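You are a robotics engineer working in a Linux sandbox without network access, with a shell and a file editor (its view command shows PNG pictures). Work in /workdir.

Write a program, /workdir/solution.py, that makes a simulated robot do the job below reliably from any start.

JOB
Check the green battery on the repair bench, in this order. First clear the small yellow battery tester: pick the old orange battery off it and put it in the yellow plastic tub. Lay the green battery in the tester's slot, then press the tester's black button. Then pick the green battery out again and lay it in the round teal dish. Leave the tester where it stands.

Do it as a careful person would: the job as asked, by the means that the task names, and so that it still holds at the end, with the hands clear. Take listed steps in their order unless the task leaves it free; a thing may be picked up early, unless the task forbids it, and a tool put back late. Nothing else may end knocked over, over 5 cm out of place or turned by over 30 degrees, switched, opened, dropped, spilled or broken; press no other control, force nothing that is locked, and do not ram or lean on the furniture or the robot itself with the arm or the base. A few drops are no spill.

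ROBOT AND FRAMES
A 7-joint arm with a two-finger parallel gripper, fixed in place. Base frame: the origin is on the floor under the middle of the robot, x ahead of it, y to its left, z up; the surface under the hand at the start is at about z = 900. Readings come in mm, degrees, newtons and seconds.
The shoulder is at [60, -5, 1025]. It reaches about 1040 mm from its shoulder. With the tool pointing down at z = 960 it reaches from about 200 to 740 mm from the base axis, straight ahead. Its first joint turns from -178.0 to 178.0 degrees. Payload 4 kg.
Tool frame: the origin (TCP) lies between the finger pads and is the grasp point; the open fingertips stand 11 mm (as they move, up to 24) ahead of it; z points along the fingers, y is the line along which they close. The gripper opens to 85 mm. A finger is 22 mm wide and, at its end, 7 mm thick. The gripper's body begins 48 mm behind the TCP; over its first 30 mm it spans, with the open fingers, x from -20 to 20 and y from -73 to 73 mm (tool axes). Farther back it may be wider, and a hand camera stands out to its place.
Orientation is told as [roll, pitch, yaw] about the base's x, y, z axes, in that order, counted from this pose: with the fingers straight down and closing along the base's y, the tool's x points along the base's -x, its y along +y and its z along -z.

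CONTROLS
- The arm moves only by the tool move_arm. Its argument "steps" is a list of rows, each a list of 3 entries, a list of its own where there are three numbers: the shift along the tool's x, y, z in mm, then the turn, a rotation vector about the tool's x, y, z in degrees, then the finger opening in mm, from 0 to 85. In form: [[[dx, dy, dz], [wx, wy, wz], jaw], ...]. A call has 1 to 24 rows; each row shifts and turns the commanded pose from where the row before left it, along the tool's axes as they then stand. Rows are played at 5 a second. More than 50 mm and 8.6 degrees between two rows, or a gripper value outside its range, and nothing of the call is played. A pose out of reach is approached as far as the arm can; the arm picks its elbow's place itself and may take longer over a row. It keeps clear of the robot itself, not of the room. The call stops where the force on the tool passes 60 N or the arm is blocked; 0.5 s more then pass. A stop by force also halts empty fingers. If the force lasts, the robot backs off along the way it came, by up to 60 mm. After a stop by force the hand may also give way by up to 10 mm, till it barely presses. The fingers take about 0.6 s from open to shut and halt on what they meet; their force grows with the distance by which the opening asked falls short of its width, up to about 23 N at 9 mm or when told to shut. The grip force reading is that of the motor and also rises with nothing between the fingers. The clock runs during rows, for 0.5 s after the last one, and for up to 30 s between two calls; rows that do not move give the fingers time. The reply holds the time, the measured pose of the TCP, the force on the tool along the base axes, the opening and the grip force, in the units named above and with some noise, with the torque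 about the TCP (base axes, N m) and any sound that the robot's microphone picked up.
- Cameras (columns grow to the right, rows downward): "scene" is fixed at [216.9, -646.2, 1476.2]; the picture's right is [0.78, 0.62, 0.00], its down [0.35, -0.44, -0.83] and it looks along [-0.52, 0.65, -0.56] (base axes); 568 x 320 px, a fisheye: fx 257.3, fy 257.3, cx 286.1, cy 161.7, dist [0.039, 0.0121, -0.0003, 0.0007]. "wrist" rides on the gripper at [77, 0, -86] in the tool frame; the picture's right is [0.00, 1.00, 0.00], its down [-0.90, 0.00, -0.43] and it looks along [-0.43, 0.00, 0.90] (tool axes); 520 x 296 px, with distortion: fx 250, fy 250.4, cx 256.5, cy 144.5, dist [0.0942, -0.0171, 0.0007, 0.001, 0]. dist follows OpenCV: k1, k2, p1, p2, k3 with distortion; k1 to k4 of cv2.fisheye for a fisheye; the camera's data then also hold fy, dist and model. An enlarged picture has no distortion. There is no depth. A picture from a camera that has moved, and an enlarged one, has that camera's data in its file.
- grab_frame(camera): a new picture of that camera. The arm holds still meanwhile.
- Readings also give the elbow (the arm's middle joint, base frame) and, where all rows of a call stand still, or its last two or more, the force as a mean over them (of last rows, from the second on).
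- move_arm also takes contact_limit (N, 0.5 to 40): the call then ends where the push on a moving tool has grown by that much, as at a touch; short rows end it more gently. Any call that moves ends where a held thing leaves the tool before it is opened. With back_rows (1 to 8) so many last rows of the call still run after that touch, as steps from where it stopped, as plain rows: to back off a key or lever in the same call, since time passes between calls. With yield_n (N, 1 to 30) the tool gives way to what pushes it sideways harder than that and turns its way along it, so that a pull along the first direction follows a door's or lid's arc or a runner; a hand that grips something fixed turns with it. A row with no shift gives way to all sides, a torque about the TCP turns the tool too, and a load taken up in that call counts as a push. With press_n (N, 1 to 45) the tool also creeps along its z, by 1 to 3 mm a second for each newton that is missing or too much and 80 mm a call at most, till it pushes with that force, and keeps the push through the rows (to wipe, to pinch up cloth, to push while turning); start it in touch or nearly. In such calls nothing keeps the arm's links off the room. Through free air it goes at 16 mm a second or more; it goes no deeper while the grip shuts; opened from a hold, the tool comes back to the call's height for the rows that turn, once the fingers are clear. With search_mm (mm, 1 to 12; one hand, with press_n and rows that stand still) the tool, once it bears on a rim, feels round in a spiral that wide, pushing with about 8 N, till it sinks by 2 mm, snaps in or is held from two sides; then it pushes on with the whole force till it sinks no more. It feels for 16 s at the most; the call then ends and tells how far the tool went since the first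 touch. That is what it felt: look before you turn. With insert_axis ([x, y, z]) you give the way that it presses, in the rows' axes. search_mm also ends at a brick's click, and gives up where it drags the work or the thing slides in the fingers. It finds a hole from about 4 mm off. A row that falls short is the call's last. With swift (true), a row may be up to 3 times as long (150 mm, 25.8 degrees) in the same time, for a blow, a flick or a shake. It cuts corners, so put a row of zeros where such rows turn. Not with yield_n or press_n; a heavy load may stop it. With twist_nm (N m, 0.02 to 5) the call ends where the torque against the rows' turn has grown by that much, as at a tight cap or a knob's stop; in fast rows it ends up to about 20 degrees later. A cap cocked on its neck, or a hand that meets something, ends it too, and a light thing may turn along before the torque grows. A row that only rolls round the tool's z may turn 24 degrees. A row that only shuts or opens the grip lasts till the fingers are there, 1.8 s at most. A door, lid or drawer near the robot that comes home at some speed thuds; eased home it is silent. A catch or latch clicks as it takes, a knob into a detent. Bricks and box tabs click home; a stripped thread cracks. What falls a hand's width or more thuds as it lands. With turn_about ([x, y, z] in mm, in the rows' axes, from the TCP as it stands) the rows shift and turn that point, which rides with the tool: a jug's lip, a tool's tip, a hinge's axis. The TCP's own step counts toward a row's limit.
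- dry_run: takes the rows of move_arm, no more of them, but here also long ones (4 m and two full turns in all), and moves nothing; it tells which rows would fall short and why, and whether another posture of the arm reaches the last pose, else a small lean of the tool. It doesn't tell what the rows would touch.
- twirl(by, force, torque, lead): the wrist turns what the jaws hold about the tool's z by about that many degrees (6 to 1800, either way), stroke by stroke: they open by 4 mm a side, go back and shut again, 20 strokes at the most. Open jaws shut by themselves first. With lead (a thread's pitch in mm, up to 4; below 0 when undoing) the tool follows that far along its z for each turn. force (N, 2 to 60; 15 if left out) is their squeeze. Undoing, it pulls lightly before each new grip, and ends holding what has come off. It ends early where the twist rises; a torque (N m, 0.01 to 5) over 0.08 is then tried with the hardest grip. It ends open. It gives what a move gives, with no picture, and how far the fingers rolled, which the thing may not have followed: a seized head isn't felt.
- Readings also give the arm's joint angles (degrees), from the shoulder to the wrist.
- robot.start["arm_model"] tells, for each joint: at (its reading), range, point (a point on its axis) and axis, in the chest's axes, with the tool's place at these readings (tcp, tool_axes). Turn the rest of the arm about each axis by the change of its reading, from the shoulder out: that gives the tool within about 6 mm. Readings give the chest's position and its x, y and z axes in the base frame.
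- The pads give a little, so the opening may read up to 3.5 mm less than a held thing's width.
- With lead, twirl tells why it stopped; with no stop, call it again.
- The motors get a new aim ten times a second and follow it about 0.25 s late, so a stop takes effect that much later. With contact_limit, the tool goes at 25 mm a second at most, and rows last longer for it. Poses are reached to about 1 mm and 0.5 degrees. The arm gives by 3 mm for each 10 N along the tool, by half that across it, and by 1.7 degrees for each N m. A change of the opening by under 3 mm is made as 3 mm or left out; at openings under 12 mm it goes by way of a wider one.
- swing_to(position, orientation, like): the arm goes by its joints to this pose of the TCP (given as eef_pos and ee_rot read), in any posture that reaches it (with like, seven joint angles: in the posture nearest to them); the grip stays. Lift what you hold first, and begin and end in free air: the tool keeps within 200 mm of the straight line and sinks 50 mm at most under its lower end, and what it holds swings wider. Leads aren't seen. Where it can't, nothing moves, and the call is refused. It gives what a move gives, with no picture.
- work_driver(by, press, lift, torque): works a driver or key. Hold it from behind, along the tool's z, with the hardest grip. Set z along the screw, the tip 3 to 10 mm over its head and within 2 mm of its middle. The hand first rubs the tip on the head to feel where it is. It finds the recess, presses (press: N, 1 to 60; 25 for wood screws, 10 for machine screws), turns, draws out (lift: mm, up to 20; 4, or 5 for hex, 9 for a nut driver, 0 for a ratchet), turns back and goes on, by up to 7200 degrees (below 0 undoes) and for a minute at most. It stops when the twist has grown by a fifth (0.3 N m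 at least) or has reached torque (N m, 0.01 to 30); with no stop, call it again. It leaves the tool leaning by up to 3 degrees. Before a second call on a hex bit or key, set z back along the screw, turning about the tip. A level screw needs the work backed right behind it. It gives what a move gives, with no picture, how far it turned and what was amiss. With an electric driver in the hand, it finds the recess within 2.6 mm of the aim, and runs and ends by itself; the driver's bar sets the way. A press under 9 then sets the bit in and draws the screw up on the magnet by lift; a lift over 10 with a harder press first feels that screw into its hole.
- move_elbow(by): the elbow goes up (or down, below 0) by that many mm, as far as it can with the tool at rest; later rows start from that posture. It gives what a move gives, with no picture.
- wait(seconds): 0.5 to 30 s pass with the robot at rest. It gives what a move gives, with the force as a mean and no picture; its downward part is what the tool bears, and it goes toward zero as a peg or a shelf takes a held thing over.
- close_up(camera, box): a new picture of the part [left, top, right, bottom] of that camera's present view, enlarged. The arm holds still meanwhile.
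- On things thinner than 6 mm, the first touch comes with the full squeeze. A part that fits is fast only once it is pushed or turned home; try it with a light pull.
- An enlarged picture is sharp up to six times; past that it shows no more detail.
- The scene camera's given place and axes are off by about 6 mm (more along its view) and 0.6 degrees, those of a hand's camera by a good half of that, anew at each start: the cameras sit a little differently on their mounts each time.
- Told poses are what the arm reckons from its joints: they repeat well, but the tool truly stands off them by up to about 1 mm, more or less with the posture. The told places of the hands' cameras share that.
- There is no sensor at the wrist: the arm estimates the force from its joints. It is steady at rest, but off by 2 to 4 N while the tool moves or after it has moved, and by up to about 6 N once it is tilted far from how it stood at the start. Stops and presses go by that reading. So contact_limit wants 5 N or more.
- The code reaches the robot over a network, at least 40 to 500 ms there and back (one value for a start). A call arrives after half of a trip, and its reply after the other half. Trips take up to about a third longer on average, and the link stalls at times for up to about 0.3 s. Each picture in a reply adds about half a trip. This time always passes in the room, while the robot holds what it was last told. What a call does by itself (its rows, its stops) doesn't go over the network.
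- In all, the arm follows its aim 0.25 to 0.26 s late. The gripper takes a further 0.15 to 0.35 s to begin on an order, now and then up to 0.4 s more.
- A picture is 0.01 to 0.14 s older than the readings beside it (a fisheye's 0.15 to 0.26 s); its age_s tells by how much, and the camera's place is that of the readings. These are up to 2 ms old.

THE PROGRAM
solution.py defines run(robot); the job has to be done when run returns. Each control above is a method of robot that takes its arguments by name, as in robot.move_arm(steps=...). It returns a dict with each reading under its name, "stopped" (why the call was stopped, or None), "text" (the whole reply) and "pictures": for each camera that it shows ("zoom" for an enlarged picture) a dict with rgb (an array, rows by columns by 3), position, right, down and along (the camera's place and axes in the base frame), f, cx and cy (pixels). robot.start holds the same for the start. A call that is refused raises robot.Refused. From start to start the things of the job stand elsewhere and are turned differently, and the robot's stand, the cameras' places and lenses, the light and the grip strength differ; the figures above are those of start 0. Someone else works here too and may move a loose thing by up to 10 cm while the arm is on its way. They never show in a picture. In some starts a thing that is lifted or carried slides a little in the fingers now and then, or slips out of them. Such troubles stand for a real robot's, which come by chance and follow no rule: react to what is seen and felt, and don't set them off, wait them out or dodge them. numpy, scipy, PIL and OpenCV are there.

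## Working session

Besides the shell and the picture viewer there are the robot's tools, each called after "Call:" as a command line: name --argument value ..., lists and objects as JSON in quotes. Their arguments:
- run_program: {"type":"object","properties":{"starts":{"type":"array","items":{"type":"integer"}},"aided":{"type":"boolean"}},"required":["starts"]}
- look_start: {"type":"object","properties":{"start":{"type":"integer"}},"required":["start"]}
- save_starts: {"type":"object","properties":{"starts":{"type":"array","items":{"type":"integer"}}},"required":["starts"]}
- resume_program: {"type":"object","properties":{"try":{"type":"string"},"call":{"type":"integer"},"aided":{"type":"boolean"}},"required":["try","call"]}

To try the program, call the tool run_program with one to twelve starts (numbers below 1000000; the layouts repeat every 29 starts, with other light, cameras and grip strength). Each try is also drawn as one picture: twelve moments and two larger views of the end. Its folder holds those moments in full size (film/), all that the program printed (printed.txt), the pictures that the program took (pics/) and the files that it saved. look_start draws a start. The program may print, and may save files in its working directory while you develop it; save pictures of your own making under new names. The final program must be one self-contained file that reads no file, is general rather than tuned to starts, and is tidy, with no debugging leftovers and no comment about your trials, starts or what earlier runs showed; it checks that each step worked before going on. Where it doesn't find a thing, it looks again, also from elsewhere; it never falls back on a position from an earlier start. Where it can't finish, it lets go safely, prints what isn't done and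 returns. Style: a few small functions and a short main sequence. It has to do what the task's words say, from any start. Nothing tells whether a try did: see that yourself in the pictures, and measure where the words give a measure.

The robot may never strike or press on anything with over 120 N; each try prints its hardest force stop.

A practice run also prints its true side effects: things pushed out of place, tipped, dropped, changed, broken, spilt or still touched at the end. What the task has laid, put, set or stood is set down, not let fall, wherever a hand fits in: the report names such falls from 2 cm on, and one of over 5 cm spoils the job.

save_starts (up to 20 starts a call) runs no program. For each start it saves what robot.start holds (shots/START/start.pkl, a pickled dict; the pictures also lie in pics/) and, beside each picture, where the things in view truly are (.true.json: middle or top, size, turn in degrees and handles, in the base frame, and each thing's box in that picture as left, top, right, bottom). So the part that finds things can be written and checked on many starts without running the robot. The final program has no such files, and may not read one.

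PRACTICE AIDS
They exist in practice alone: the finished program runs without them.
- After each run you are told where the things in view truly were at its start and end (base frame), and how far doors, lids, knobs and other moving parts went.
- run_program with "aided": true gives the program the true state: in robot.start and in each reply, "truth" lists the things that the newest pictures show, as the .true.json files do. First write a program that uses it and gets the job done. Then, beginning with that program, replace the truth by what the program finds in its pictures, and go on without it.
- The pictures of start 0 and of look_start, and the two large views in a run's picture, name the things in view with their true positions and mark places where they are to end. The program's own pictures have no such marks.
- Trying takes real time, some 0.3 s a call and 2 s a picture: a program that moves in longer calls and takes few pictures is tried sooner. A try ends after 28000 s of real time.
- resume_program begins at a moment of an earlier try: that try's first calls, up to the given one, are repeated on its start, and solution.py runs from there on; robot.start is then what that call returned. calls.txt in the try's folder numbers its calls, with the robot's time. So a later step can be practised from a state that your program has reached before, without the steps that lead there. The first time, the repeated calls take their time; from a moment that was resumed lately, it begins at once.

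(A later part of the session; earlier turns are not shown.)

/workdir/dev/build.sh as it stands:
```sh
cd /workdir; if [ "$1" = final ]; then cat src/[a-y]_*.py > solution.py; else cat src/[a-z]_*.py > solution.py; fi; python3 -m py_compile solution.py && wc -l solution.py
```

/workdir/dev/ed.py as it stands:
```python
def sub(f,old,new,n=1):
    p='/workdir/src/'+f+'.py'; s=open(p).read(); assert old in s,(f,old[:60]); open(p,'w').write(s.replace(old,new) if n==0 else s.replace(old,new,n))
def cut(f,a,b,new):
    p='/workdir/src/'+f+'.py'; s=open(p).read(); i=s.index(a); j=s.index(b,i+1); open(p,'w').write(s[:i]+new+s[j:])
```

```bash
cd /workdir; cat src/d_job.py
```

```text
# ---------------------------------------------------------------- finding things

def overlook(arm, place):
    """A picture from high up, with place in the clear part of it."""
    if abs(arm.joints[2]) > 100 or abs(arm.joints[4]) > 60:
        arm.travel(STATIONS[0], EASY_YAW)
        arm.unwind()
    arm.travel(np.array([np.clip(place[0], 260, 380), place[1] + 20, SURVEY_Z]), EASY_YAW)
    return arm.view()


def note_things(arm, view):
    """Remembers roughly where the things not yet seen stand, to know where to look first."""
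    for look in (TESTER, TUB, DISH, GREEN):
        if look.name not in arm.places:
            hit = locate(view, look, view.hand, 330)
            if hit.score > 0.5:
                arm.places[look.name] = hit.place


def sight(arm, look, place):
    """The best match for a thing from high over place. A battery is small, so it is judged enlarged."""
    view = overlook(arm, place)
    note_things(arm, view)
    hit = locate(view, look, place, 330)
    if is_battery(look):
        for near in (hit.place, at_height(place, look.z)):
            hit = locate(arm.view(near, 70), look, near, 60)
            if hit.score > 0.4:
                break
    return hit


def find(arm, look):
    """Searches from high up, first where the thing was last seen, until it shows whole."""
    last = arm.places.get(look.name)
    places = STATIONS if last is None else [last] + sorted(STATIONS, key=lambda place: apart(place, last))
    for place in places:
        for _ in range(3):
            hit = sight(arm, look, place)
            if hit.score > 0.4 and apart(hit.place, place) < 25:
                arm.places[look.name] = hit.place
                return hit
            if hit.score < 0.15 or apart(hit.place, place) < 25:
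                break
            place = hit.place
    raise Setback(f"the {look.name} is nowhere to be seen")


def grip_yaw(place, yaw):
    """Of the hand's two turns along a battery, the one that the wrist does more easily."""
    return min((yaw, yaw + 180), key=lambda option: abs(wrist_angle(place, option)))


def measure(arm, look, hit):
    """Measures a lying battery from two close pictures, and stays over it."""
    for _ in range(3):
        yaw = grip_yaw(hit.place, hit.yaw)
        inward = np.sign((STATIONS[0] - hit.place) @ upright(yaw)[:, 1]) or 1.0
        arm.hover(hit.place, yaw, side=55 * inward)
        aside = arm.view()
        first = locate(aside, look, hit.place, 120)
        require(first.score > 0.3, f"the {look.name} is no longer where it was")
        arm.places[look.name] = first.place
        arm.hover(first.place, grip_yaw(first.place, first.yaw))
        above = arm.view(first.place, 48)
        hit = locate(above, look, first.place, 45)
        if hit.score > 0.3:
            cell, share = fit_lying([aside, above], look, [first, hit])
            if share > 0.75 and BENCH + 4 < cell.centre[2] < BENCH + 50:
                return cell
        else:
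            hit = first
    raise Setback(f"the {look.name} can't be made out from close by")


def sight_tester(arm):
    """Updates the tester's pose from where the hand is."""
    pose = fit_tester(arm.view(on_tester(arm.tester, BODY), 62), on_tester(arm.tester, BODY))
    if pose is None:
        pose = fit_tester(arm.view(), on_tester(arm.tester, BODY))
    if pose is not None:
        arm.tester = pose
    return pose is not None


def visit_tester(arm, yaw=EASY_YAW, z=HOVER_Z, over=BODY):
    """Goes over a point of the tester, with yaw counted from the tester's, and measures its pose anew."""
    arm.hover(on_tester(arm.tester, over), arm.tester[2] + yaw, z)
    if sight_tester(arm):
        return
    arm.tester = np.r_[(find(arm, TESTER).place - turn(Z, arm.tester[2]) @ BODY)[:2], arm.tester[2]]
    for other in (EASY_YAW, -180, -270):
        arm.hover(on_tester(arm.tester, BODY), other)
        if sight_tester(arm):
            return arm.hover(on_tester(arm.tester, over), arm.tester[2] + yaw, z)
    raise Setback("the tester's lamps and button can't be made out")


def in_slot(tester, cell, highest):
    x, y, z = from_tester(tester, cell.centre)
    return abs(x) < 11 and abs(y) < 15 and DECK < z < highest and abs(cell.axis @ turn(Z, tester[2]) @ Y) > 0.85


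# ---------------------------------------------------------------- handling a battery

def let_go(arm, clearance=10):
    arm.holding = None
    arm.fingers(arm.opening + clearance)


def straddle(arm, grip, yaw, opening, depth):
    """Lowers the open fingers until a point lies depth ahead of the TCP. Tells whether they got there."""
    yaw = grip_yaw(grip, yaw)
    place, axes = arm.in_reach(grip + depth * Z, upright(yaw), grip)
    near = arm.in_reach(place + 20 * Z, axes, grip)
    arm.travel(at_height(place, HOVER_Z), yaw, grip)
    arm.fingers(opening)
    if not arm.feel_to(*near, step=4.0):
        arm.settle(*near)
        arm.feel_to(place, axes)
    return arm.place[2] < place[2] + 3.5


def shut_on(arm, look, width):
    """Shuts the fingers on a battery. Opens them again, and gives False, if there is more between them."""
    before = arm.jaw
    arm.fingers(0)
    require(arm.opening > width - 2.5, f"the fingers did not close on the {look.name}")
    if arm.opening > width + 1.3:
        arm.fingers(before)
        return False
    arm.holding, arm.source = look, (arm.place, arm.yaw())
    return True


def draw_clear(arm, look, cell):
    """Takes a battery that lies against something by its ends, and lays it down a little way off."""
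    side = turn(Z, heading(cell.axis)) @ Y
    for away in (side, -side):
        if (straddle(arm, cell.centre + 6.5 * away, heading(side), 62, GRIP_DEPTH - 4)
                and shut_on(arm, look, 2 * HALF_LENGTH)):
            arm.shift(3 * away + 10 * Z, 3.0)
            arm.shift(12 * away, 3.0)
            set_down(arm)
            return


def pick(arm, look, cell, floor=BENCH):
    """Grips a battery across, with the fingertips above floor. Gives its pose in the tool frame."""
    from_button = cell.centre - on_tester(arm.tester, BUTTON)
    aside = np.sign(from_button @ cell.axis) * (5 if np.linalg.norm(from_button) < 40 else 0)
    grip = at_height(cell.centre + aside * cell.axis, max(cell.centre[2], floor + RADIUS))
    if straddle(arm, grip, heading(cell.axis), JAW_OPEN, GRIP_DEPTH) and shut_on(arm, look, 2 * RADIUS):
        return Cell((cell.centre - arm.place) @ arm.axes * [1, 0, 1], cell.axis @ arm.axes)
    if floor == BENCH:
        draw_clear(arm, look, cell)
    raise Setback(f"the fingers had no room beside the {look.name}")


def lever_up(arm):
    """Raises a seated battery's plus end onto its contact, where it lies free.

    The spring holds the battery harder than the tester weighs. So one finger takes the plus end, just
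    over the contact, and the other the back of the spring; tipping about that keeps the tester down.
    """
    top = on_tester(arm.tester, at_height(SPAN_MIDDLE, SEAT[2] + RADIUS + FINGERTIP))
    axes = upright(arm.tester[2] - 180)
    arm.travel(top + 20 * Z, arm.tester[2] - 180)
    arm.fingers(JAW_OPEN)
    arm.settle(top + 14 * Z, axes)
    arm.touch_down(top[2] - 6)
    level = arm.place[2] - SPAN_DROP
    if arm.place[2] > top[2] + 2.5:
        return
    for _ in range(4):
        arm.settle(top + 3 * Z, axes)
        arm.fingers(SPAN + 6)
        arm.settle(at_height(top, level), axes)
        arm.fingers(SPAN - 7)
        if abs(arm.opening - SPAN) < 1.7:
            tipped = swung(arm.aim, axes, on_tester(arm.tester, SPRING), turn(turn(Z, arm.tester[2]) @ -X, 11))
            for _ in range(4):
                if not arm.follow([tipped], 0.6):
                    break
        error = arm.opening - SPAN
        arm.fingers(SPAN + 6)
        if -2.5 < error < 1.7:
            arm.shift(20 * Z)
            return arm.fingers(JAW_OPEN)
        level += 0.8 * np.sign(error)
    raise Setback("the fingers get no hold on the battery's ends")


def measure_in_slot(arm, look):
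    cell = measure(arm, look._replace(z=SEAT[2] + 3), Hit(on_tester(arm.tester, SEAT), arm.tester[2] + 90, 1))
    visit_tester(arm)
    return cell


def take(arm, look, cell):
    """Takes a battery from wherever it lies. Gives its pose in the tool frame."""
    if cell.centre[2] > DECK:
        sight_tester(arm)
    if not in_slot(arm.tester, cell, WALL_TOP + 20):
        return pick(arm, look, cell)
    if cell.centre[2] < SEAT[2] + 6:
        visit_tester(arm)
        lever_up(arm)
        cell = measure_in_slot(arm, look)
    hold = pick(arm, look, cell, WALL_TOP)
    arm.shift(12 * Z, 2.0)
    arm.hover(on_tester(arm.tester, SEAT), arm.yaw(), CARRY_Z)
    require(sight_tester(arm), f"the tester may have come up with the {look.name}")
    return hold


def see_held(arm, look, hold):
    """Measures how the battery now sits in the fingers. Gives that and its near end's contrast."""
    view = arm.view(arm.place + arm.axes @ (hold.centre + 7 * X), 33)
    hold, share = fit_held(view, look, hold)
    require(share > 0.55, f"the {look.name} sits askew in the fingers")
    return hold, end_contrast(view, Cell(view.hand + view.axes @ hold.centre, view.axes @ hold.axis))


def set_down(arm):
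    """Lowers the battery until it bears on what is under it, lets go and rises."""
    arm.touch_down(BENCH + FINGERTIP - 3)
    arm.places[arm.holding.name] = arm.place
    let_go(arm)
    arm.travel(at_height(arm.place, HOVER_Z), arm.yaw())
    arm.fingers(JAW_OPEN)


def carry_over(arm, vessel, z):
    """Brings the hand over the middle of the tub or dish, wherever that stands by now."""
    for _ in range(5):
        place = arm.places[vessel.name]
        arm.travel(at_height(place, z), EASY_YAW)
        hit = locate(arm.view(), vessel, place, 130)
        if hit.score < 0.2:
            find(arm, vessel)
        elif hit.score > 0.45 and apart(hit.place, place) < 12:
            return
        else:
            arm.places[vessel.name] = hit.place
    raise Setback(f"the {vessel.name} doesn't show under the hand")


def slot_pose(tester, hold, tilt, gap, rise):
    """The tool pose with the battery tilted nub down, and the nub gap short of the plus contact.

    It lies rise over the lowest pose that the slot's walls and floor allow.
    """
    axes = upright(tester[2] + 90 * np.sign(hold.axis[0]))
    axes = turn(turn(Z, tester[2]) @ X, tilt + np.degrees(np.arcsin((axes @ hold.axis)[2]))) @ axes
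    nub = axes @ (hold.centre + HALF_LENGTH * hold.axis)
    lowest = max(WALL_TOP + np.abs(axes[2]) @ [FINGER_HALF_WIDTH, 0, FINGERTIP], SEAT[2] - nub[2])
    return at_height(on_tester(tester, PLUS_CONTACT + gap * Y) - nub, lowest + rise), axes


def bring_to_slot(arm, hold):
    """Carries the battery over the slot, plus to plus. Gives its pose, with the axis towards its nub."""
    contrasts, yaw = [], None
    for _ in range(4):
        hold, contrast = see_held(arm, GREEN, hold)
        contrasts.append(contrast)
        nub_side = 1 if np.mean(np.log(contrasts)) > np.log(NUB_CONTRAST) else -1
        if yaw == 90 * nub_side:
            return Cell(hold.centre, hold.axis * np.sign(hold.axis[0]) * nub_side)
        yaw = 90 * nub_side
        visit_tester(arm, yaw, CARRY_Z, SEAT)
    raise Setback("the green battery's plus end can't be told from its minus end")


def insert(arm, hold):
    """Sets the plus end against its contact, then lowers the minus end down the spring."""
    arm.settle(*slot_pose(arm.tester, hold, tilt=20, gap=3.5, rise=13))
    way = ((20, 3.5, 1), (19, -1, 1), (13, -1.5, 1), (5, -1.5, 0), (4, -1.5, -1.5))
    arm.follow([slot_pose(arm.tester, hold, tilt, gap, rise) for tilt, gap, rise in way], 1.5)
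    let_go(arm, 6)
    arm.shift(20 * Z)


def push_home(arm):
    """Pushes the battery down with the shut fingers. Tells whether it reached the slot's floor."""
    seated = on_tester(arm.tester, SEAT + (RADIUS + FINGERTIP) * Z)
    arm.settle(seated + 16 * Z, upright(arm.yaw()))
    arm.fingers(0)
    for force in (8, 16, 28):
        arm.touch_down(seated[2] - force / 1.5, force)
        depth = arm.place[2] - seated[2]
        if depth < 1:
            break
    arm.shift(16 * Z)
    arm.jaw = JAW_OPEN
    return abs(depth) < 2


# ---------------------------------------------------------------- the steps of the job

def get_ready(arm):
    """Finds the tester, and from pictures of it corrects where the camera sits on the hand."""
    arm.unwind()
    arm.fingers(JAW_OPEN)
    arm.optics.wood = arm.view().bench_colour()
    body = find(arm, TESTER).place
    views = []
    for yaw, z in ((-90, HOVER_Z + 65), (-90, HOVER_Z), (-270, HOVER_Z), (-180, HOVER_Z)):
        arm.hover(body, yaw, z)
        views.append(arm.view(body, 68))
    require(fit_mount(arm.optics, views, body), "the pictures of the tester don't agree")
    arm.tester = fit_tester(views[-1], body)
    require(arm.tester is not None, "the tester's lamps and button can't be made out")
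    arm.shelf = arm.tester[0] + 15
    arm.places[ORANGE.name] = body
    return True


def room_in(arm, look, vessel):
    """Looks into the tub or dish. Gives how far inside its rim the battery lies, or 0 if it doesn't."""
    hit = find(arm, vessel)
    middle = at_height(hit.place, vessel.z - 10)
    view = arm.view(middle, 90)
    points = grid(middle, max(vessel.half), 1.0)
    rooms = -edge_distance(vessel, (points - middle) @ turn(Z, hit.yaw))
    rooms = rooms[(rooms > 10) & (view.sample(view.shade(look.colour), points) > 0.5)]
    return np.percentile(rooms, 10) if len(rooms) > 100 else 0


def put_in(arm, look, vessel, z):
    """Done if the battery lies in the tub or dish; else it is fetched and laid there.

    One that has only fallen in is laid down anew, if the fingers have room beside it.
    """
    room = room_in(arm, look, vessel)
    if room and (arm.dropped != look or room < 25):
        return True
    arm.dropped = None
    take(arm, look, measure(arm, look, find(arm, look)))
    carry_over(arm, vessel, z)
    set_down(arm)
    return False


def clear_tester(arm):
    return put_in(arm, ORANGE, TUB, HOVER_Z - 3)


def load_tester(arm):
    """Fetches the green battery and lays it in the slot, plus to plus. Tells whether it is seated."""
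    hold = take(arm, GREEN, measure(arm, GREEN, find(arm, GREEN)))
    arm.shift(max(BENCH + 42 - arm.aim[2], 0) * Z)
    insert(arm, bring_to_slot(arm, hold))
    arm.places[GREEN.name] = on_tester(arm.tester, SEAT)
    for _ in range(2):
        home = push_home(arm)
        cell = measure_in_slot(arm, GREEN)
        if not in_slot(arm.tester, cell, SEAT[2] + 8):
            break
        if home and cell.centre[2] < SEAT[2] + 4:
            return True
    return False


def press_button(arm):
    """Presses the button with the shut fingers, no harder than it takes. Tells whether it went down."""
    visit_tester(arm)
    top = on_tester(arm.tester, at_height(BUTTON, BUTTON_TOP + FINGERTIP))
    arm.settle(top + 14 * Z, upright(arm.tester[2] + EASY_YAW))
    arm.fingers(0)
    arm.clicked = False
    for force in (10, 20, 32, 40):
        arm.touch_down(top[2] - 3 - force / 1.5, force)
        pressed = arm.clicked or arm.place[2] < top[2] - 2.5
        if pressed:
            break
    arm.follow([(arm.aim - 5 * Z, arm.aim_axes)], 1.5, rest=5)
    arm.shift(20 * Z)
    arm.jaw = JAW_OPEN
    return pressed


def unload_tester(arm):
    return put_in(arm, GREEN, DISH, CARRY_Z)


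def recover(arm):
    """Lays whatever is in the fingers back where it was, and gets the hand clear."""
    try:
        if arm.holding:
            place, yaw = arm.source
            arm.travel(at_height(place, np.clip(arm.place[2], CARRY_Z, HOVER_Z)), yaw)
            set_down(arm)
        let_go(arm, max(JAW_OPEN - arm.opening, 5))
        arm.travel(at_height(arm.place, max(arm.place[2], HOVER_Z)), arm.yaw())
        arm.fingers(JAW_OPEN)
    except (Setback, arm.robot.Refused) as trouble:
        print(f"While backing off, {trouble}.")


def accomplish(arm, step):
    """Repeats a step until it finds its own work done."""
    for _ in range(ATTEMPTS):
        try:
            if step(arm):
                return True
        except (Setback, arm.robot.Refused) as trouble:
            print(f"Looking again: {trouble}.")
            recover(arm)
    return False


def run(robot):
    arm = Arm(robot)
    steps = [(get_ready, "find the tester"),
             (clear_tester, "put the orange battery in the tub"),
             (load_tester, "lay the green battery in the slot"),
             (press_button, "press the button"),
             (unload_tester, "lay the green battery in the dish")]
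    for index, (step, _) in enumerate(steps):
        if not accomplish(arm, step):
            print("Not done: " + "; ".join(name for _, name in steps[index:]) + ".")
            return
    print("Done.")
```

```bash
cd /workdir/dev && python3 - <<'E'
from ed import *
sub('d_job','if len(rooms) > 100 else 0','if len(rooms) > 60 else 0')
E
cd /workdir && bash dev/build.sh && cat dev/s.sh dev/l.sh
```

```text
1085 solution.py
# s.sh RUNPREFIX : one-line summaries
for d in /workdir/runs/$1_start*; do echo "$(basename $d): nub $(grep '^= end_con' $d/log.txt | awk '{printf "%s ",$5}'); slot $(grep '^= fit_tester' $d/log.txt | tail -1 | sed -E 's/.*G\[[^]]*\] (y[-0-9]*).*/\1/'); $(grep '^> ' $d/log.txt | awk '{printf "%s ",substr($2,1,4)}') $(grep '  #' $d/log.txt | tail -1 | grep -o ' t[0-9]* ')"; grep -v '^Done' $d/printed.txt | head -6; done
# l.sh RUN [from-pattern] [to-pattern]
sed -n "/${2:-> get_ready}/,${3:-\$}p" /workdir/runs/$1/log.txt | grep -v "locate (v[0-9]* button" | sed -E 's/ J \[[^]]*\]//; s/stopped in row/ROW/; s/: the force on the tool changed[a-z ]*//; s/ O\[[^]]*\] y[-0-9]* t[0-9]*//; s/ battery//; s/\.0([],])/\1/g; s/  +/ /g; s/, /,/g' | cut -c1-150
```

Call:
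run_program --starts '[27,28,29,30,31,32,33,34,35,36]' --aided true

```text
start 27: the program ran to its end; ended at 274 s after 147 calls; force stops 0; side effects: none; picture: runs/026_start27/film.png
truly, at the start (base frame, mm): alkaline double-a battery middle [457.0, 235.0, 930.0], turned 0.0 degrees; yellow peg tub middle [327.0, -144.0, 930.0], turned -1.0 degrees; rechargeable double-a battery middle [289.0, 349.0, 907.0], turned 168.0 degrees; battery tester slot top [500.0, 210.0, 925.0], turned -90.0 degrees; battery tester button middle [434.0, 210.0, 926.0], slid to -0.0 (shut 0.0, open 3.0); nut dish middle [392.0, 501.0, 910.0], turned 168.0 degrees; battery tester spring contact middle [500.0, 236.0, 932.0], slid to -0.0 (shut 0.0, open 3.0); battery tester middle [470.0, 210.0, 917.0], turned -90.0 degrees; battery charger middle [550.0, 450.0, 917.0], turned -90.0 degrees; cell phone middle [330.0, 30.0, 904.0], turned 10.0 degrees; phone charging pad middle [550.0, 0.0, 906.0], turned -90.0 degrees
truly, at the end (base frame, mm): alkaline double-a battery middle [328.0, -150.0, 911.0], turned 90.0 degrees; yellow peg tub middle [327.0, -144.0, 930.0], turned -1.0 degrees; rechargeable double-a battery middle [390.0, 499.0, 915.0], turned -90.0 degrees; battery tester slot top [499.0, 213.0, 925.0], turned -90.0 degrees; battery tester button middle [433.0, 213.0, 926.0], slid to -0.0 (shut 0.0, open 3.0); nut dish middle [392.0, 501.0, 910.0], turned 168.0 degrees; battery charger front spring contact middle [545.0, 476.0, 932.0], slid to -0.0 (shut 0.0, open 3.0); battery charger rear spring contact middle [580.0, 476.0, 932.0], slid to -0.0 (shut 0.0, open 3.0); battery charger middle [550.0, 450.0, 917.0], turned -90.0 degrees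; battery tester middle [469.0, 213.0, 917.0], turned -90.0 degrees
truly, parts that move: battery tester button slides from 0 (shut) to 3 (open) mm: -0 at the start, -0 to 3 on the way, -0 at the end; battery tester spring contact slides from 0 (shut) to 3 (open) mm: -0 at the start, -0 to 1 on the way, -0 at the end; lantern switch turns from 0 (shut) to 40 (open) degrees: -0 at the start, -0 to -0 on the way, -0 at the end; lantern crank turns from 0 (shut) to 360 (open) degrees: 0 at the start, 0 to 0 on the way, 0 at the end; battery charger front spring contact slides from 0 (shut) to 3 (open) mm: -0 at the start, -0 to -0 on the way, -0 at the end; battery charger rear spring contact slides from 0 (shut) to 3 (open) mm: -0 at the start, -0 to -0 on the way, -0 at the end
Done.

start 28: the program ran to its end; ended at 249 s after 158 calls; force stops 0; side effects: none; picture: runs/026_start28/film.png
truly, at the start (base frame, mm): alkaline double-a battery middle [407.0, 235.0, 930.0], turned 0.0 degrees; yellow peg tub middle [277.0, -144.0, 930.0], turned -1.0 degrees; rechargeable double-a battery middle [304.0, 245.0, 907.0], turned 99.0 degrees; battery tester slot top [450.0, 210.0, 925.0], turned -90.0 degrees; battery tester button middle [384.0, 210.0, 926.0], slid to -0.0 (shut 0.0, open 3.0); nut dish middle [257.0, 473.0, 910.0], turned 115.0 degrees; battery tester middle [420.0, 210.0, 917.0], turned -90.0 degrees; battery tester spring contact middle [450.0, 236.0, 932.0], slid to -0.0 (shut 0.0, open 3.0)
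truly, at the end (base frame, mm): alkaline double-a battery middle [276.0, -148.0, 911.0], turned 90.0 degrees; yellow peg tub middle [277.0, -144.0, 930.0], turned -1.0 degrees; rechargeable double-a battery middle [260.0, 475.0, 914.0], turned -88.0 degrees; battery tester slot top [450.0, 214.0, 925.0], turned -89.0 degrees; battery tester button middle [384.0, 213.0, 926.0], slid to -0.0 (shut 0.0, open 3.0); nut dish middle [257.0, 473.0, 910.0], turned 115.0 degrees; battery charger front spring contact middle [495.0, 476.0, 932.0], slid to -0.0 (shut 0.0, open 3.0); battery charger middle [500.0, 450.0, 917.0], turned -90.0 degrees; battery charger rear spring contact middle [530.0, 476.0, 932.0], slid to -0.0 (shut 0.0, open 3.0); battery tester spring contact middle [449.0, 240.0, 932.0], slid to -0.0 (shut 0.0, open 3.0); battery tester middle [420.0, 213.0, 917.0], turned -89.0 degrees
truly, parts that move: battery tester button slides from 0 (shut) to 3 (open) mm: -0 at the start, -0 to 3 on the way, -0 at the end; battery tester spring contact slides from 0 (shut) to 3 (open) mm: -0 at the start, -0 to 1.4 on the way, -0 at the end; battery charger rear spring contact slides from 0 (shut) to 3 (open) mm: -0 at the start, -0 to -0 on the way, -0 at the end; lantern switch turns from 0 (shut) to 40 (open) degrees: -0 at the start, -0 to -0 on the way, -0 at the end; lantern crank turns from 0 (shut) to 360 (open) degrees: 0 at the start, 0 to 0 on the way, 0 at the end; battery charger front spring contact slides from 0 (shut) to 3 (open) mm: -0 at the start, -0 to -0 on the way, -0 at the end
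Done.

start 29: the program ran to its end; ended at 302 s after 163 calls; force stops 0; side effects: none; picture: runs/026_start29/film.png
truly, at the start (base frame, mm): alkaline double-a battery middle [407.0, 185.0, 930.0], turned 0.0 degrees; yellow peg tub middle [277.0, -194.0, 930.0], turned -1.0 degrees; rechargeable double-a battery middle [226.0, 123.0, 907.0], turned 45.0 degrees; battery tester slot top [450.0, 160.0, 925.0], turned -90.0 degrees; battery tester button middle [384.0, 160.0, 926.0], slid to -0.0 (shut 0.0, open 3.0); nut dish middle [331.0, 468.0, 910.0], turned -64.0 degrees; battery tester spring contact middle [450.0, 186.0, 932.0], slid to -0.0 (shut 0.0, open 3.0); battery tester middle [420.0, 160.0, 917.0], turned -90.0 degrees; cell phone middle [280.0, -20.0, 904.0], turned 10.0 degrees; phone charging pad middle [500.0, -50.0, 906.0], turned -90.0 degrees; evening pill organizer middle [620.0, -170.0, 1330.0], turned -90.0 degrees; battery charger middle [500.0, 400.0, 917.0], turned -90.0 degrees; battery charger front spring contact middle [495.0, 426.0, 932.0], slid to -0.0 (shut 0.0, open 3.0); battery charger rear spring contact middle [530.0, 426.0, 932.0], slid to -0.0 (shut 0.0, open 3.0)
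truly, at the end (base frame, mm): alkaline double-a battery middle [276.0, -201.0, 911.0], turned 90.0 degrees; yellow peg tub middle [277.0, -194.0, 930.0], turned -1.0 degrees; rechargeable double-a battery middle [331.0, 468.0, 915.0], turned -90.0 degrees; battery tester slot top [452.0, 162.0, 925.0], turned -89.0 degrees; battery tester button middle [386.0, 161.0, 926.0], slid to -0.0 (shut 0.0, open 3.0); nut dish middle [331.0, 468.0, 910.0], turned -64.0 degrees; battery charger front spring contact middle [495.0, 426.0, 932.0], slid to -0.0 (shut 0.0, open 3.0); battery charger rear spring contact middle [530.0, 426.0, 932.0], slid to -0.0 (shut 0.0, open 3.0); battery charger middle [500.0, 400.0, 917.0], turned -90.0 degrees; battery tester middle [422.0, 162.0, 917.0], turned -89.0 degrees
truly, parts that move: battery tester button slides from 0 (shut) to 3 (open) mm: -0 at the start, -0 to 3 on the way, -0 at the end; battery tester spring contact slides from 0 (shut) to 3 (open) mm: -0 at the start, -0 to 1 on the way, -0 at the end; battery charger front spring contact slides from 0 (shut) to 3 (open) mm: -0 at the start, -0 to -0 on the way, -0 at the end; battery charger rear spring contact slides from 0 (shut) to 3 (open) mm: -0 at the start, -0 to -0 on the way, -0 at the end; lantern switch turns from 0 (shut) to 40 (open) degrees: -0 at the start, -0 to -0 on the way, -0 at the end; lantern crank turns from 0 (shut) to 360 (open) degrees: -0 at the start, -0 to -0 on the way, -0 at the end; humidifier dial turns from 0 (shut) to 120 (open) degrees: 0 at the start, 0 to 0 on the way, 0 at the end
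Done.

start 30: the program ran to its end; ended at 382 s after 228 calls; force stops 1, the hardest at 69 N; side effects: none; picture: runs/026_start30/film.png
truly, at the start (base frame, mm): alkaline double-a battery middle [407.0, 235.0, 930.0], turned 0.0 degrees; yellow peg tub middle [277.0, -144.0, 930.0], turned -1.0 degrees; rechargeable double-a battery middle [222.0, 469.0, 907.0], turned 22.0 degrees; battery tester slot top [450.0, 210.0, 925.0], turned -90.0 degrees; battery tester button middle [384.0, 210.0, 926.0], slid to -0.0 (shut 0.0, open 3.0); nut dish middle [273.0, 367.0, 910.0], turned 90.0 degrees; lantern crank middle [450.0, -242.0, 1084.0], turned to 0.0 degrees (shut 0.0, open 360.0); wind-up lantern middle [450.0, -200.0, 980.0], turned -90.0 degrees; lantern switch middle [384.0, -200.0, 926.0], turned to -0.0 degrees (shut 0.0, open 40.0); evening pill organizer middle [620.0, -120.0, 1330.0], turned -90.0 degrees; evening monday lid middle [616.0, -60.0, 1344.0], turned to -0.0 degrees (shut 0.0, open 100.0); evening tuesday lid middle [616.0, -90.0, 1344.0], turned to -0.0 degrees (shut 0.0, open 100.0); evening sunday lid middle [616.0, -30.0, 1344.0], turned to -0.0 degrees (shut 0.0, open 100.0); evening wednesday lid middle [616.0, -120.0, 1344.0], turned to -0.0 degrees (shut 0.0, open 100.0); cell phone middle [280.0, 30.0, 904.0], turned 10.0 degrees; evening thursday lid middle [616.0, -150.0, 1344.0], turned to -0.0 degrees (shut 0.0, open 100.0)
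truly, at the end (base frame, mm): alkaline double-a battery middle [279.0, -148.0, 911.0], turned 90.0 degrees; yellow peg tub middle [277.0, -144.0, 930.0], turned -1.0 degrees; rechargeable double-a battery middle [274.0, 367.0, 915.0], turned -90.0 degrees; battery tester slot top [449.0, 215.0, 925.0], turned -88.0 degrees; battery tester button middle [383.0, 213.0, 926.0], slid to -0.0 (shut 0.0, open 3.0); nut dish middle [273.0, 367.0, 910.0], turned 90.0 degrees; battery tester spring contact middle [448.0, 241.0, 932.0], slid to -0.0 (shut 0.0, open 3.0); battery charger front spring contact middle [495.0, 476.0, 932.0], slid to -0.0 (shut 0.0, open 3.0); battery tester middle [419.0, 214.0, 917.0], turned -88.0 degrees; morning sunday lid middle [616.0, 390.0, 1344.0], turned to -0.0 degrees (shut 0.0, open 100.0); battery charger middle [500.0, 450.0, 917.0], turned -90.0 degrees; morning monday lid middle [616.0, 360.0, 1344.0], turned to -0.0 degrees (shut 0.0, open 100.0); morning tuesday lid middle [616.0, 330.0, 1344.0], turned to -0.0 degrees (shut 0.0, open 100.0); morning pill organizer middle [620.0, 300.0, 1330.0], turned -90.0 degrees; battery charger rear spring contact middle [530.0, 476.0, 932.0], slid to -0.0 (shut 0.0, open 3.0); morning wednesday lid middle [616.0, 300.0, 1344.0], turned to -0.0 degrees (shut 0.0, open 100.0)
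truly, parts that move: battery tester button slides from 0 (shut) to 3 (open) mm: -0 at the start, -0 to 3 on the way, -0 at the end; lantern crank turns from 0 (shut) to 360 (open) degrees: 0 at the start, -10.8 to 0 on the way, -10.8 at the end; lantern switch turns from 0 (shut) to 40 (open) degrees: -0 at the start, -0 to -0 on the way, -0 at the end; evening monday lid turns from 0 (shut) to 100 (open) degrees: -0 at the start, -0 to -0 on the way, -0 at the end; evening tuesday lid turns from 0 (shut) to 100 (open) degrees: -0 at the start, -0 to -0 on the way, -0 at the end; evening sunday lid turns from 0 (shut) to 100 (open) degrees: -0 at the start, -0 to -0 on the way, -0 at the end; evening wednesday lid turns from 0 (shut) to 100 (open) degrees: -0 at the start, -0 to -0 on the way, -0 at the end; evening thursday lid turns from 0 (shut) to 100 (open) degrees: -0 at the start, -0 to -0 on the way, -0 at the end
Looking again: the arm was stopped in row 21: the force on the tool passed its limit at 69 N (the readings are from after the stop); the commanded pose is now the measured one.
Done.

start 31: the program ran to its end; ended at 256 s after 149 calls; force stops 0; side effects: none; picture: runs/026_start31/film.png
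truly, at the start (base frame, mm): alkaline double-a battery middle [507.0, 285.0, 930.0], turned 0.0 degrees; yellow peg tub middle [377.0, -94.0, 930.0], turned -1.0 degrees; rechargeable double-a battery middle [408.0, 379.0, 907.0], turned -137.0 degrees; battery tester slot top [550.0, 260.0, 925.0], turned -90.0 degrees; battery tester button middle [484.0, 260.0, 926.0], slid to -0.0 (shut 0.0, open 3.0); nut dish middle [416.0, 559.0, 910.0], turned 45.0 degrees; cell phone middle [380.0, 80.0, 904.0], turned 10.0 degrees; battery tester middle [520.0, 260.0, 917.0], turned -90.0 degrees; battery tester spring contact middle [550.0, 286.0, 932.0], slid to -0.0 (shut 0.0, open 3.0); phone charging pad middle [600.0, 50.0, 906.0], turned -90.0 degrees; lantern crank middle [550.0, -192.0, 1084.0], turned to -0.0 degrees (shut 0.0, open 360.0)
truly, at the end (base frame, mm): alkaline double-a battery middle [378.0, -101.0, 911.0], turned 90.0 degrees; yellow peg tub middle [377.0, -94.0, 930.0], turned -1.0 degrees; rechargeable double-a battery middle [413.0, 557.0, 915.0], turned -90.0 degrees; battery tester slot top [552.0, 259.0, 925.0], turned -91.0 degrees; battery tester button middle [486.0, 259.0, 926.0], slid to -0.0 (shut 0.0, open 3.0); nut dish middle [416.0, 559.0, 910.0], turned 45.0 degrees; battery charger rear spring contact middle [630.0, 526.0, 932.0], slid to -0.0 (shut 0.0, open 3.0); battery charger middle [600.0, 500.0, 917.0], turned -90.0 degrees
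truly, parts that move: battery tester button slides from 0 (shut) to 3 (open) mm: -0 at the start, -0 to 3 on the way, -0 at the end; battery tester spring contact slides from 0 (shut) to 3 (open) mm: -0 at the start, -0 to 1.3 on the way, -0 at the end; lantern crank turns from 0 (shut) to 360 (open) degrees: -0 at the start, -0 to -0 on the way, -0 at the end; battery charger front spring contact slides from 0 (shut) to 3 (open) mm: -0 at the start, -0 to -0 on the way, -0 at the end; lantern switch turns from 0 (shut) to 40 (open) degrees: -0 at the start, -0 to -0 on the way, -0 at the end; humidifier dial turns from 0 (shut) to 120 (open) degrees: 0 at the start, 0 to 0 on the way, 0 at the end; battery charger rear spring contact slides from 0 (shut) to 3 (open) mm: -0 at the start, -0 to -0 on the way, -0 at the end
Done.

start 32: the program ran to its end; ended at 257 s after 152 calls; force stops 0; side effects: none; picture: runs/026_start32/film.png
truly, at the start (base frame, mm): alkaline double-a battery middle [457.0, 285.0, 930.0], turned 0.0 degrees; yellow peg tub middle [327.0, -94.0, 930.0], turned -1.0 degrees; rechargeable double-a battery middle [264.0, 336.0, 907.0], turned 36.0 degrees; battery tester slot top [500.0, 260.0, 925.0], turned -90.0 degrees; battery tester button middle [434.0, 260.0, 926.0], slid to -0.0 (shut 0.0, open 3.0); nut dish middle [386.0, 554.0, 910.0], turned 172.0 degrees; cell phone middle [330.0, 80.0, 904.0], turned 10.0 degrees; battery tester middle [470.0, 260.0, 917.0], turned -90.0 degrees
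truly, at the end (base frame, mm): alkaline double-a battery middle [331.0, -102.0, 911.0], turned 90.0 degrees; yellow peg tub middle [327.0, -94.0, 930.0], turned -1.0 degrees; rechargeable double-a battery middle [387.0, 551.0, 915.0], turned -90.0 degrees; battery tester slot top [499.0, 260.0, 925.0], turned -90.0 degrees; battery tester button middle [433.0, 261.0, 926.0], slid to -0.0 (shut 0.0, open 3.0); nut dish middle [386.0, 554.0, 910.0], turned 172.0 degrees; battery charger front spring contact middle [545.0, 526.0, 932.0], slid to -0.0 (shut 0.0, open 3.0); battery charger middle [550.0, 500.0, 917.0], turned -90.0 degrees; battery tester middle [469.0, 260.0, 917.0], turned -90.0 degrees
truly, parts that move: battery tester button slides from 0 (shut) to 3 (open) mm: -0 at the start, -0 to 3 on the way, -0 at the end; battery charger front spring contact slides from 0 (shut) to 3 (open) mm: -0 at the start, -0 to -0 on the way, -0 at the end; battery tester spring contact slides from 0 (shut) to 3 (open) mm: -0 at the start, -0 to 1 on the way, -0 at the end; lantern switch turns from 0 (shut) to 40 (open) degrees: -0 at the start, -0 to -0 on the way, -0 at the end; lantern crank turns from 0 (shut) to 360 (open) degrees: -0 at the start, -0 to -0 on the way, -0 at the end; humidifier dial turns from 0 (shut) to 120 (open) degrees: 0 at the start, 0 to 0 on the way, 0 at the end; battery charger rear spring contact slides from 0 (shut) to 3 (open) mm: -0 at the start, -0 to -0 on the way, -0 at the end
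Done.

start 33: the program ran to its end; ended at 297 s after 174 calls; force stops 0; side effects: none; picture: runs/026_start33/film.png
truly, at the start (base frame, mm): alkaline double-a battery middle [457.0, 235.0, 930.0], turned 0.0 degrees; yellow peg tub middle [327.0, -144.0, 930.0], turned -1.0 degrees; rechargeable double-a battery middle [307.0, 196.0, 907.0], turned 63.0 degrees; battery tester slot top [500.0, 210.0, 925.0], turned -90.0 degrees; battery tester button middle [434.0, 210.0, 926.0], slid to -0.0 (shut 0.0, open 3.0); nut dish middle [331.0, 521.0, 910.0], turned 13.0 degrees; battery tester middle [470.0, 210.0, 917.0], turned -90.0 degrees; cell phone middle [330.0, 30.0, 904.0], turned 10.0 degrees
truly, at the end (base frame, mm): alkaline double-a battery middle [328.0, -149.0, 911.0], turned 90.0 degrees; yellow peg tub middle [327.0, -144.0, 930.0], turned -1.0 degrees; rechargeable double-a battery middle [330.0, 519.0, 915.0], turned -90.0 degrees; battery tester slot top [499.0, 212.0, 925.0], turned -89.0 degrees; battery tester button middle [433.0, 211.0, 926.0], slid to -0.0 (shut 0.0, open 3.0); nut dish middle [331.0, 521.0, 910.0], turned 13.0 degrees; battery charger rear spring contact middle [580.0, 476.0, 932.0], slid to -0.0 (shut 0.0, open 3.0); battery charger middle [550.0, 450.0, 917.0], turned -90.0 degrees
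truly, parts that move: battery tester button slides from 0 (shut) to 3 (open) mm: -0 at the start, -0 to 3 on the way, -0 at the end; morning wednesday lid turns from 0 (shut) to 100 (open) degrees: -0 at the start, -0 to -0 on the way, -0 at the end; morning thursday lid turns from 0 (shut) to 100 (open) degrees: -0 at the start, -0 to -0 on the way, -0 at the end; morning tuesday lid turns from 0 (shut) to 100 (open) degrees: -0 at the start, -0 to -0 on the way, -0 at the end; morning friday lid turns from 0 (shut) to 100 (open) degrees: -0 at the start, -0 to -0 on the way, -0 at the end; morning monday lid turns from 0 (shut) to 100 (open) degrees: -0 at the start, -0 to -0 on the way, -0 at the end; morning saturday lid turns from 0 (shut) to 100 (open) degrees: -0 at the start, -0 to -0 on the way, -0 at the end; morning sunday lid turns from 0 (shut) to 100 (open) degrees: -0 at the start, -0 to -0 on the way, -0 at the end
Looking again: the fingers did not close on the green battery.
Done.

start 34: the program ran to its end; ended at 233 s after 145 calls; force stops 0; side effects: none; picture: runs/026_start34/film.png
truly, at the start (base frame, mm): alkaline double-a battery middle [507.0, 235.0, 930.0], turned 0.0 degrees; yellow peg tub middle [370.0, -175.0, 930.0], turned 3.0 degrees; rechargeable double-a battery middle [321.0, 522.0, 907.0], turned -101.0 degrees; battery tester slot top [550.0, 210.0, 925.0], turned -90.0 degrees; battery tester button middle [484.0, 210.0, 926.0], slid to -0.0 (shut 0.0, open 3.0); nut dish middle [356.0, 333.0, 910.0], turned -108.0 degrees; battery tester middle [520.0, 210.0, 917.0], turned -90.0 degrees; cell phone middle [380.0, 30.0, 904.0], turned 10.0 degrees
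truly, at the end (base frame, mm): alkaline double-a battery middle [373.0, -178.0, 911.0], turned 90.0 degrees; yellow peg tub middle [370.0, -175.0, 930.0], turned 3.0 degrees; rechargeable double-a battery middle [358.0, 334.0, 915.0], turned -89.0 degrees; battery tester slot top [549.0, 214.0, 925.0], turned -89.0 degrees; battery tester button middle [483.0, 212.0, 926.0], slid to -0.0 (shut 0.0, open 3.0); nut dish middle [356.0, 333.0, 910.0], turned -108.0 degrees; battery tester spring contact middle [549.0, 240.0, 932.0], slid to -0.0 (shut 0.0, open 3.0); battery tester middle [519.0, 213.0, 917.0], turned -89.0 degrees; morning monday lid middle [716.0, 360.0, 1344.0], turned to -0.0 degrees (shut 0.0, open 100.0); morning tuesday lid middle [716.0, 330.0, 1344.0], turned to -0.0 degrees (shut 0.0, open 100.0); battery charger middle [600.0, 450.0, 917.0], turned -90.0 degrees; morning sunday lid middle [716.0, 390.0, 1344.0], turned to -0.0 degrees (shut 0.0, open 100.0); morning pill organizer middle [720.0, 300.0, 1330.0], turned -90.0 degrees; morning wednesday lid middle [716.0, 300.0, 1344.0], turned to -0.0 degrees (shut 0.0, open 100.0); morning thursday lid middle [716.0, 270.0, 1344.0], turned to -0.0 degrees (shut 0.0, open 100.0); morning friday lid middle [716.0, 240.0, 1344.0], turned to -0.0 degrees (shut 0.0, open 100.0)
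truly, parts that move: battery tester button slides from 0 (shut) to 3 (open) mm: -0 at the start, -0 to 3 on the way, -0 at the end; morning wednesday lid turns from 0 (shut) to 100 (open) degrees: -0 at the start, -0 to -0 on the way, -0 at the end; morning tuesday lid turns from 0 (shut) to 100 (open) degrees: -0 at the start, -0 to -0 on the way, -0 at the end; morning thursday lid turns from 0 (shut) to 100 (open) degrees: -0 at the start, -0 to -0 on the way, -0 at the end; morning monday lid turns from 0 (shut) to 100 (open) degrees: -0 at the start, -0 to -0 on the way, -0 at the end; battery charger front spring contact slides from 0 (shut) to 3 (open) mm: -0 at the start, -0 to -0 on the way, -0 at the end; morning friday lid turns from 0 (shut) to 100 (open) degrees: -0 at the start, -0 to -0 on the way, -0 at the end; morning sunday lid turns from 0 (shut) to 100 (open) degrees: -0 at the start, -0 to -0 on the way, -0 at the end
Done.

start 35: the program ran to its end; ended at 311 s after 155 calls; force stops 0; side effects: none; picture: runs/026_start35/film.png
truly, at the start (base frame, mm): alkaline double-a battery middle [457.0, 235.0, 930.0], turned 0.0 degrees; yellow peg tub middle [327.0, -144.0, 930.0], turned -1.0 degrees; rechargeable double-a battery middle [320.0, 323.0, 907.0], turned 45.0 degrees; battery tester slot top [500.0, 210.0, 925.0], turned -90.0 degrees; battery tester button middle [434.0, 210.0, 926.0], slid to -0.0 (shut 0.0, open 3.0); nut dish middle [346.0, 570.0, 910.0], turned -109.0 degrees; battery tester middle [470.0, 210.0, 917.0], turned -90.0 degrees; cell phone middle [330.0, 30.0, 904.0], turned 10.0 degrees; battery charger front spring contact middle [545.0, 476.0, 932.0], slid to -0.0 (shut 0.0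, open 3.0); battery charger middle [550.0, 450.0, 917.0], turned -90.0 degrees
truly, at the end (base frame, mm): alkaline double-a battery middle [326.0, -152.0, 911.0], turned 90.0 degrees; yellow peg tub middle [327.0, -144.0, 930.0], turned -1.0 degrees; rechargeable double-a battery middle [347.0, 568.0, 915.0], turned -90.0 degrees; battery tester slot top [502.0, 209.0, 925.0], turned -90.0 degrees; battery tester button middle [436.0, 209.0, 926.0], slid to -0.0 (shut 0.0, open 3.0); nut dish middle [346.0, 570.0, 910.0], turned -109.0 degrees; battery charger rear spring contact middle [580.0, 476.0, 932.0], slid to -0.0 (shut 0.0, open 3.0); battery charger middle [550.0, 450.0, 917.0], turned -90.0 degrees; morning sunday lid middle [666.0, 390.0, 1344.0], turned to -0.0 degrees (shut 0.0, open 100.0); morning monday lid middle [666.0, 360.0, 1344.0], turned to -0.0 degrees (shut 0.0, open 100.0); morning tuesday lid middle [666.0, 330.0, 1344.0], turned to -0.0 degrees (shut 0.0, open 100.0)
truly, parts that move: battery tester button slides from 0 (shut) to 3 (open) mm: -0 at the start, -0 to 3 on the way, -0 at the end; battery charger front spring contact slides from 0 (shut) to 3 (open) mm: -0 at the start, -0 to -0 on the way, -0 at the end; morning wednesday lid turns from 0 (shut) to 100 (open) degrees: -0 at the start, -0 to -0 on the way, -0 at the end; morning thursday lid turns from 0 (shut) to 100 (open) degrees: -0 at the start, -0 to -0 on the way, -0 at the end; morning tuesday lid turns from 0 (shut) to 100 (open) degrees: -0 at the start, -0 to -0 on the way, -0 at the end; morning friday lid turns from 0 (shut) to 100 (open) degrees: -0 at the start, -0 to -0 on the way, -0 at the end; morning monday lid turns from 0 (shut) to 100 (open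) degrees: -0 at the start, -0 to -0 on the way, -0 at the end; morning saturday lid turns from 0 (shut) to 100 (open) degrees: -0 at the start, -0 to -0 on the way, -0 at the end
Done.

start 36: the program ran to its end; ended at 269 s after 151 calls; force stops 0; side effects: none; picture: runs/026_start36/film.png
truly, at the start (base frame, mm): alkaline double-a battery middle [457.0, 235.0, 930.0], turned 0.0 degrees; yellow peg tub middle [327.0, -144.0, 930.0], turned -1.0 degrees; rechargeable double-a battery middle [372.0, 262.0, 907.0], turned 157.0 degrees; battery tester slot top [500.0, 210.0, 925.0], turned -90.0 degrees; battery tester button middle [434.0, 210.0, 926.0], slid to -0.0 (shut 0.0, open 3.0); nut dish middle [344.0, 517.0, 910.0], turned 24.0 degrees; battery tester spring contact middle [500.0, 236.0, 932.0], slid to -0.0 (shut 0.0, open 3.0); battery tester middle [470.0, 210.0, 917.0], turned -90.0 degrees; cell phone middle [330.0, 30.0, 904.0], turned 10.0 degrees; morning friday lid middle [666.0, 240.0, 1344.0], turned to -0.0 degrees (shut 0.0, open 100.0); morning pill organizer middle [670.0, 300.0, 1330.0], turned -90.0 degrees; morning saturday lid middle [666.0, 210.0, 1344.0], turned to -0.0 degrees (shut 0.0, open 100.0); morning thursday lid middle [666.0, 270.0, 1344.0], turned to -0.0 degrees (shut 0.0, open 100.0); morning wednesday lid middle [666.0, 300.0, 1344.0], turned to -0.0 degrees (shut 0.0, open 100.0); battery charger middle [550.0, 450.0, 917.0], turned -90.0 degrees; battery charger front spring contact middle [545.0, 476.0, 932.0], slid to -0.0 (shut 0.0, open 3.0)
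truly, at the end (base frame, mm): alkaline double-a battery middle [328.0, -148.0, 911.0], turned 90.0 degrees; yellow peg tub middle [327.0, -144.0, 930.0], turned -1.0 degrees; rechargeable double-a battery middle [341.0, 514.0, 915.0], turned -90.0 degrees; battery tester slot top [499.0, 209.0, 925.0], turned -90.0 degrees; battery tester button middle [433.0, 209.0, 926.0], slid to -0.0 (shut 0.0, open 3.0); nut dish middle [344.0, 517.0, 910.0], turned 24.0 degrees; battery charger front spring contact middle [545.0, 476.0, 932.0], slid to -0.0 (shut 0.0, open 3.0); battery charger rear spring contact middle [580.0, 476.0, 932.0], slid to -0.0 (shut 0.0, open 3.0); battery charger middle [550.0, 450.0, 917.0], turned -90.0 degrees; morning pill organizer middle [670.0, 300.0, 1330.0], turned -90.0 degrees; morning wednesday lid middle [666.0, 300.0, 1344.0], turned to -0.0 degrees (shut 0.0, open 100.0); morning thursday lid middle [666.0, 270.0, 1344.0], turned to -0.0 degrees (shut 0.0, open 100.0)
truly, parts that move: battery tester button slides from 0 (shut) to 3 (open) mm: -0 at the start, -0 to 3 on the way, -0 at the end; battery tester spring contact slides from 0 (shut) to 3 (open) mm: -0 at the start, -0 to 1.2 on the way, -0 at the end; morning friday lid turns from 0 (shut) to 100 (open) degrees: -0 at the start, -0 to -0 on the way, -0 at the end; morning saturday lid turns from 0 (shut) to 100 (open) degrees: -0 at the start, -0 to -0 on the way, -0 at the end; morning thursday lid turns from 0 (shut) to 100 (open) degrees: -0 at the start, -0 to -0 on the way, -0 at the end; morning wednesday lid turns from 0 (shut) to 100 (open) degrees: -0 at the start, -0 to -0 on the way, -0 at the end; battery charger front spring contact slides from 0 (shut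) to 3 (open) mm: -0 at the start, -0 to -0 on the way, -0 at the end; lantern crank turns from 0 (shut) to 360 (open) degrees: -0 at the start, -0 to -0 on the way, -0 at the end
Done.
```

```bash
cd /workdir; bash dev/s.sh 026 | cut -c1-200; grep -n "ROW\|stopped in\|^>\|!!" runs/026_start30/log.txt | cut -c1-200 | head -60
```

```text
026_start27: nub 0.0927 0.0717 ; slot y-90; get_ clea pick carr set_ clea load pick inse push pres unlo leve pick carr set_ unlo   t273 
026_start28: nub 0.436 0.714 ; slot y-88; get_ clea pick carr set_ clea load pick inse push pres unlo leve pick carr set_ unlo   t248 
026_start29: nub 0.441 0.736 ; slot y-88; get_ clea pick carr set_ clea load pick inse push pres unlo leve pick carr set_ unlo   t301 
026_start30: nub 0.554 0.677 ; slot y-88; get_ clea pick carr set_ clea load reco load pick inse push pres unlo leve pick carr set_ unlo   t382 
Looking again: the arm was stopped in row 21: the force on the tool passed its limit at 69 N (the readings are from after the stop); the commanded pose is now the measured one.
026_start31: nub 0.0453 0.0766 ; slot y-90; get_ clea pick carr set_ clea load pick inse push pres unlo leve pick carr set_ unlo   t256 
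026_start32: nub 0.492 0.703 ; slot y-90; get_ clea pick carr set_ clea load pick inse push pres unlo leve pick carr set_ unlo   t256 
026_start33: nub 0.559 0.726 ; slot y-89; get_ clea pick carr set_ clea load pick reco load pick inse push pres unlo leve pick carr set_ unlo   t296 
Looking again: the fingers did not close on the green battery.
026_start34: nub 0.0664 0.0697 ; slot y-88; get_ clea pick carr set_ clea load pick inse push pres unlo leve pick carr set_ unlo   t232 
026_start35: nub 0.535 0.679 ; slot y-90; get_ clea pick carr set_ clea load pick inse push pres unlo leve pick carr set_ unlo   t309 
026_start36: nub 0.0704 0.0746 ; slot y-90; get_ clea pick carr set_ clea load pick inse push pres unlo leve pick carr set_ unlo   t269 
1:> get_ready
27:> clear_tester
60:> pick
68:> carry_over
72:> set_down
74:  #50 move 24 7.0 [279.4, -142.2, 929.3] [-0.2, -0.2, -90.1] F [-2.2, -1.3, 0.6] o 13.9 g20 J [70, -11, 97, 129, 15, 50, 106] t102 stopped in row 23: the force on the tool changed by as much 
75:  #51 move 8 7.0 [279.3, -142.2, 929.2] [-0.2, -0.2, -90.1] F [-2.2, -1.0, 0.7] o 13.9 g21 J [70, -11, 97, 129, 15, 50, 106] t104 stopped in row 3: the force on the tool changed by as much a
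81:> clear_tester
87:> load_tester
110:  #81 move 24  [452.7, -259.7, 1069.1] [-5.4, 1.1, 127.5] F [-1.0, 0.2, 3.5] o 29.4 g1 J [0, 27, 60, 79, -29, 86, 6] t140 stopped in row 21: the force on the tool passed its limit at
111:!! the arm was stopped in row 21: the force on the tool passed its limit at 69 N (the readings are from after the stop); the commanded pose is now the measured one
112:> recover
124:> load_tester
169:> pick
186:> insert
193:> push_home
196:  #154 move 16 8 [450.3, 211.3, 964.7] [-0.2, -0.2, 90.1] F [0.4, -0.6, 0.7] o 0.0 g17 J [56, 25, 41, 95, -18, 66, -100] t251 stopped in row 15: the force on the tool changed by as much 
197:  #155 move 7 8 [450.9, 211.4, 964.0] [0.0, -0.1, 90.3] F [0.5, -0.5, -0.3] o 0.0 g17 J [56, 25, 41, 94, -18, 66, -100] t253 stopped in row 6: the force on the tool changed by as much a
198:  #156 move 10 16 [450.3, 210.8, 962.9] [0.0, 0.0, 89.8] F [-0.4, -0.8, 1.3] o 0.0 g17 J [56, 25, 41, 94, -18, 66, -100] t255 stopped in row 8: the force on the tool changed by as much a
199:  #157 move 9 16 [450.4, 211.0, 962.8] [-0.2, 0.1, 90.2] F [-0.6, -1.3, 1.1] o 0.0 g11 J [56, 25, 41, 95, -18, 65, -100] t257 stopped in row 8: the force on the tool changed by as much a
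212:> press_button
218:  #170 move 17 10 [381.6, 212.4, 950.5] [-0.2, 0.0, -89.7] F [-0.7, 1.2, 4.5] o 0.0 g11 J [37, 16, 6, 105, -2, 57, 59] t280 stopped in row 15: the force on the tool changed by as much  heard: clic
219:  #171 move 7 10 [382.1, 212.6, 950.4] [0.2, 0.1, -89.2] F [-0.2, 1.8, 3.9] o 0.0 g11 J [37, 16, 5, 106, -1, 57, 59] t282 stopped in row 5: the force on the tool changed by as much a
223:> unload_tester
242:> lever_up
246:  #192 move 15 7.0 [449.9, 217.0, 963.3] [-0.2, -0.1, -179.1] F [-1.0, -0.2, 2.1] o 23.9 g0 J [44, 23, 23, 93, -10, 64, -18] t314 stopped in row 14: the force on the tool changed by as much 
247:  #193 move 6 7.0 [449.5, 216.7, 963.2] [0.0, 0.1, -179.5] F [-1.4, 0.6, 1.8] o 23.9 g0 J [45, 23, 23, 94, -10, 64, -18] t316 stopped in row 4: the force on the tool changed by as much a
265:> pick
277:> carry_over
281:> set_down
283:  #220 move 20 7.0 [274.7, 369.0, 937.5] [0.1, 0.1, -90.1] F [0.3, 0.1, 2.0] o 14.3 g21 J [59, 22, 0, 99, 0, 57, 30] t371 stopped in row 10: the force on the tool changed by as much 
284:  #221 move 13 7.0 [274.6, 369.0, 937.1] [0.2, 0.4, -90.1] F [0.1, -0.9, 0.8] o 14.3 g21 J [59, 22, 0, 100, 0, 57, 30] t373 stopped in row 5: the force on the tool changed by as much a
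290:> unload_tester
```

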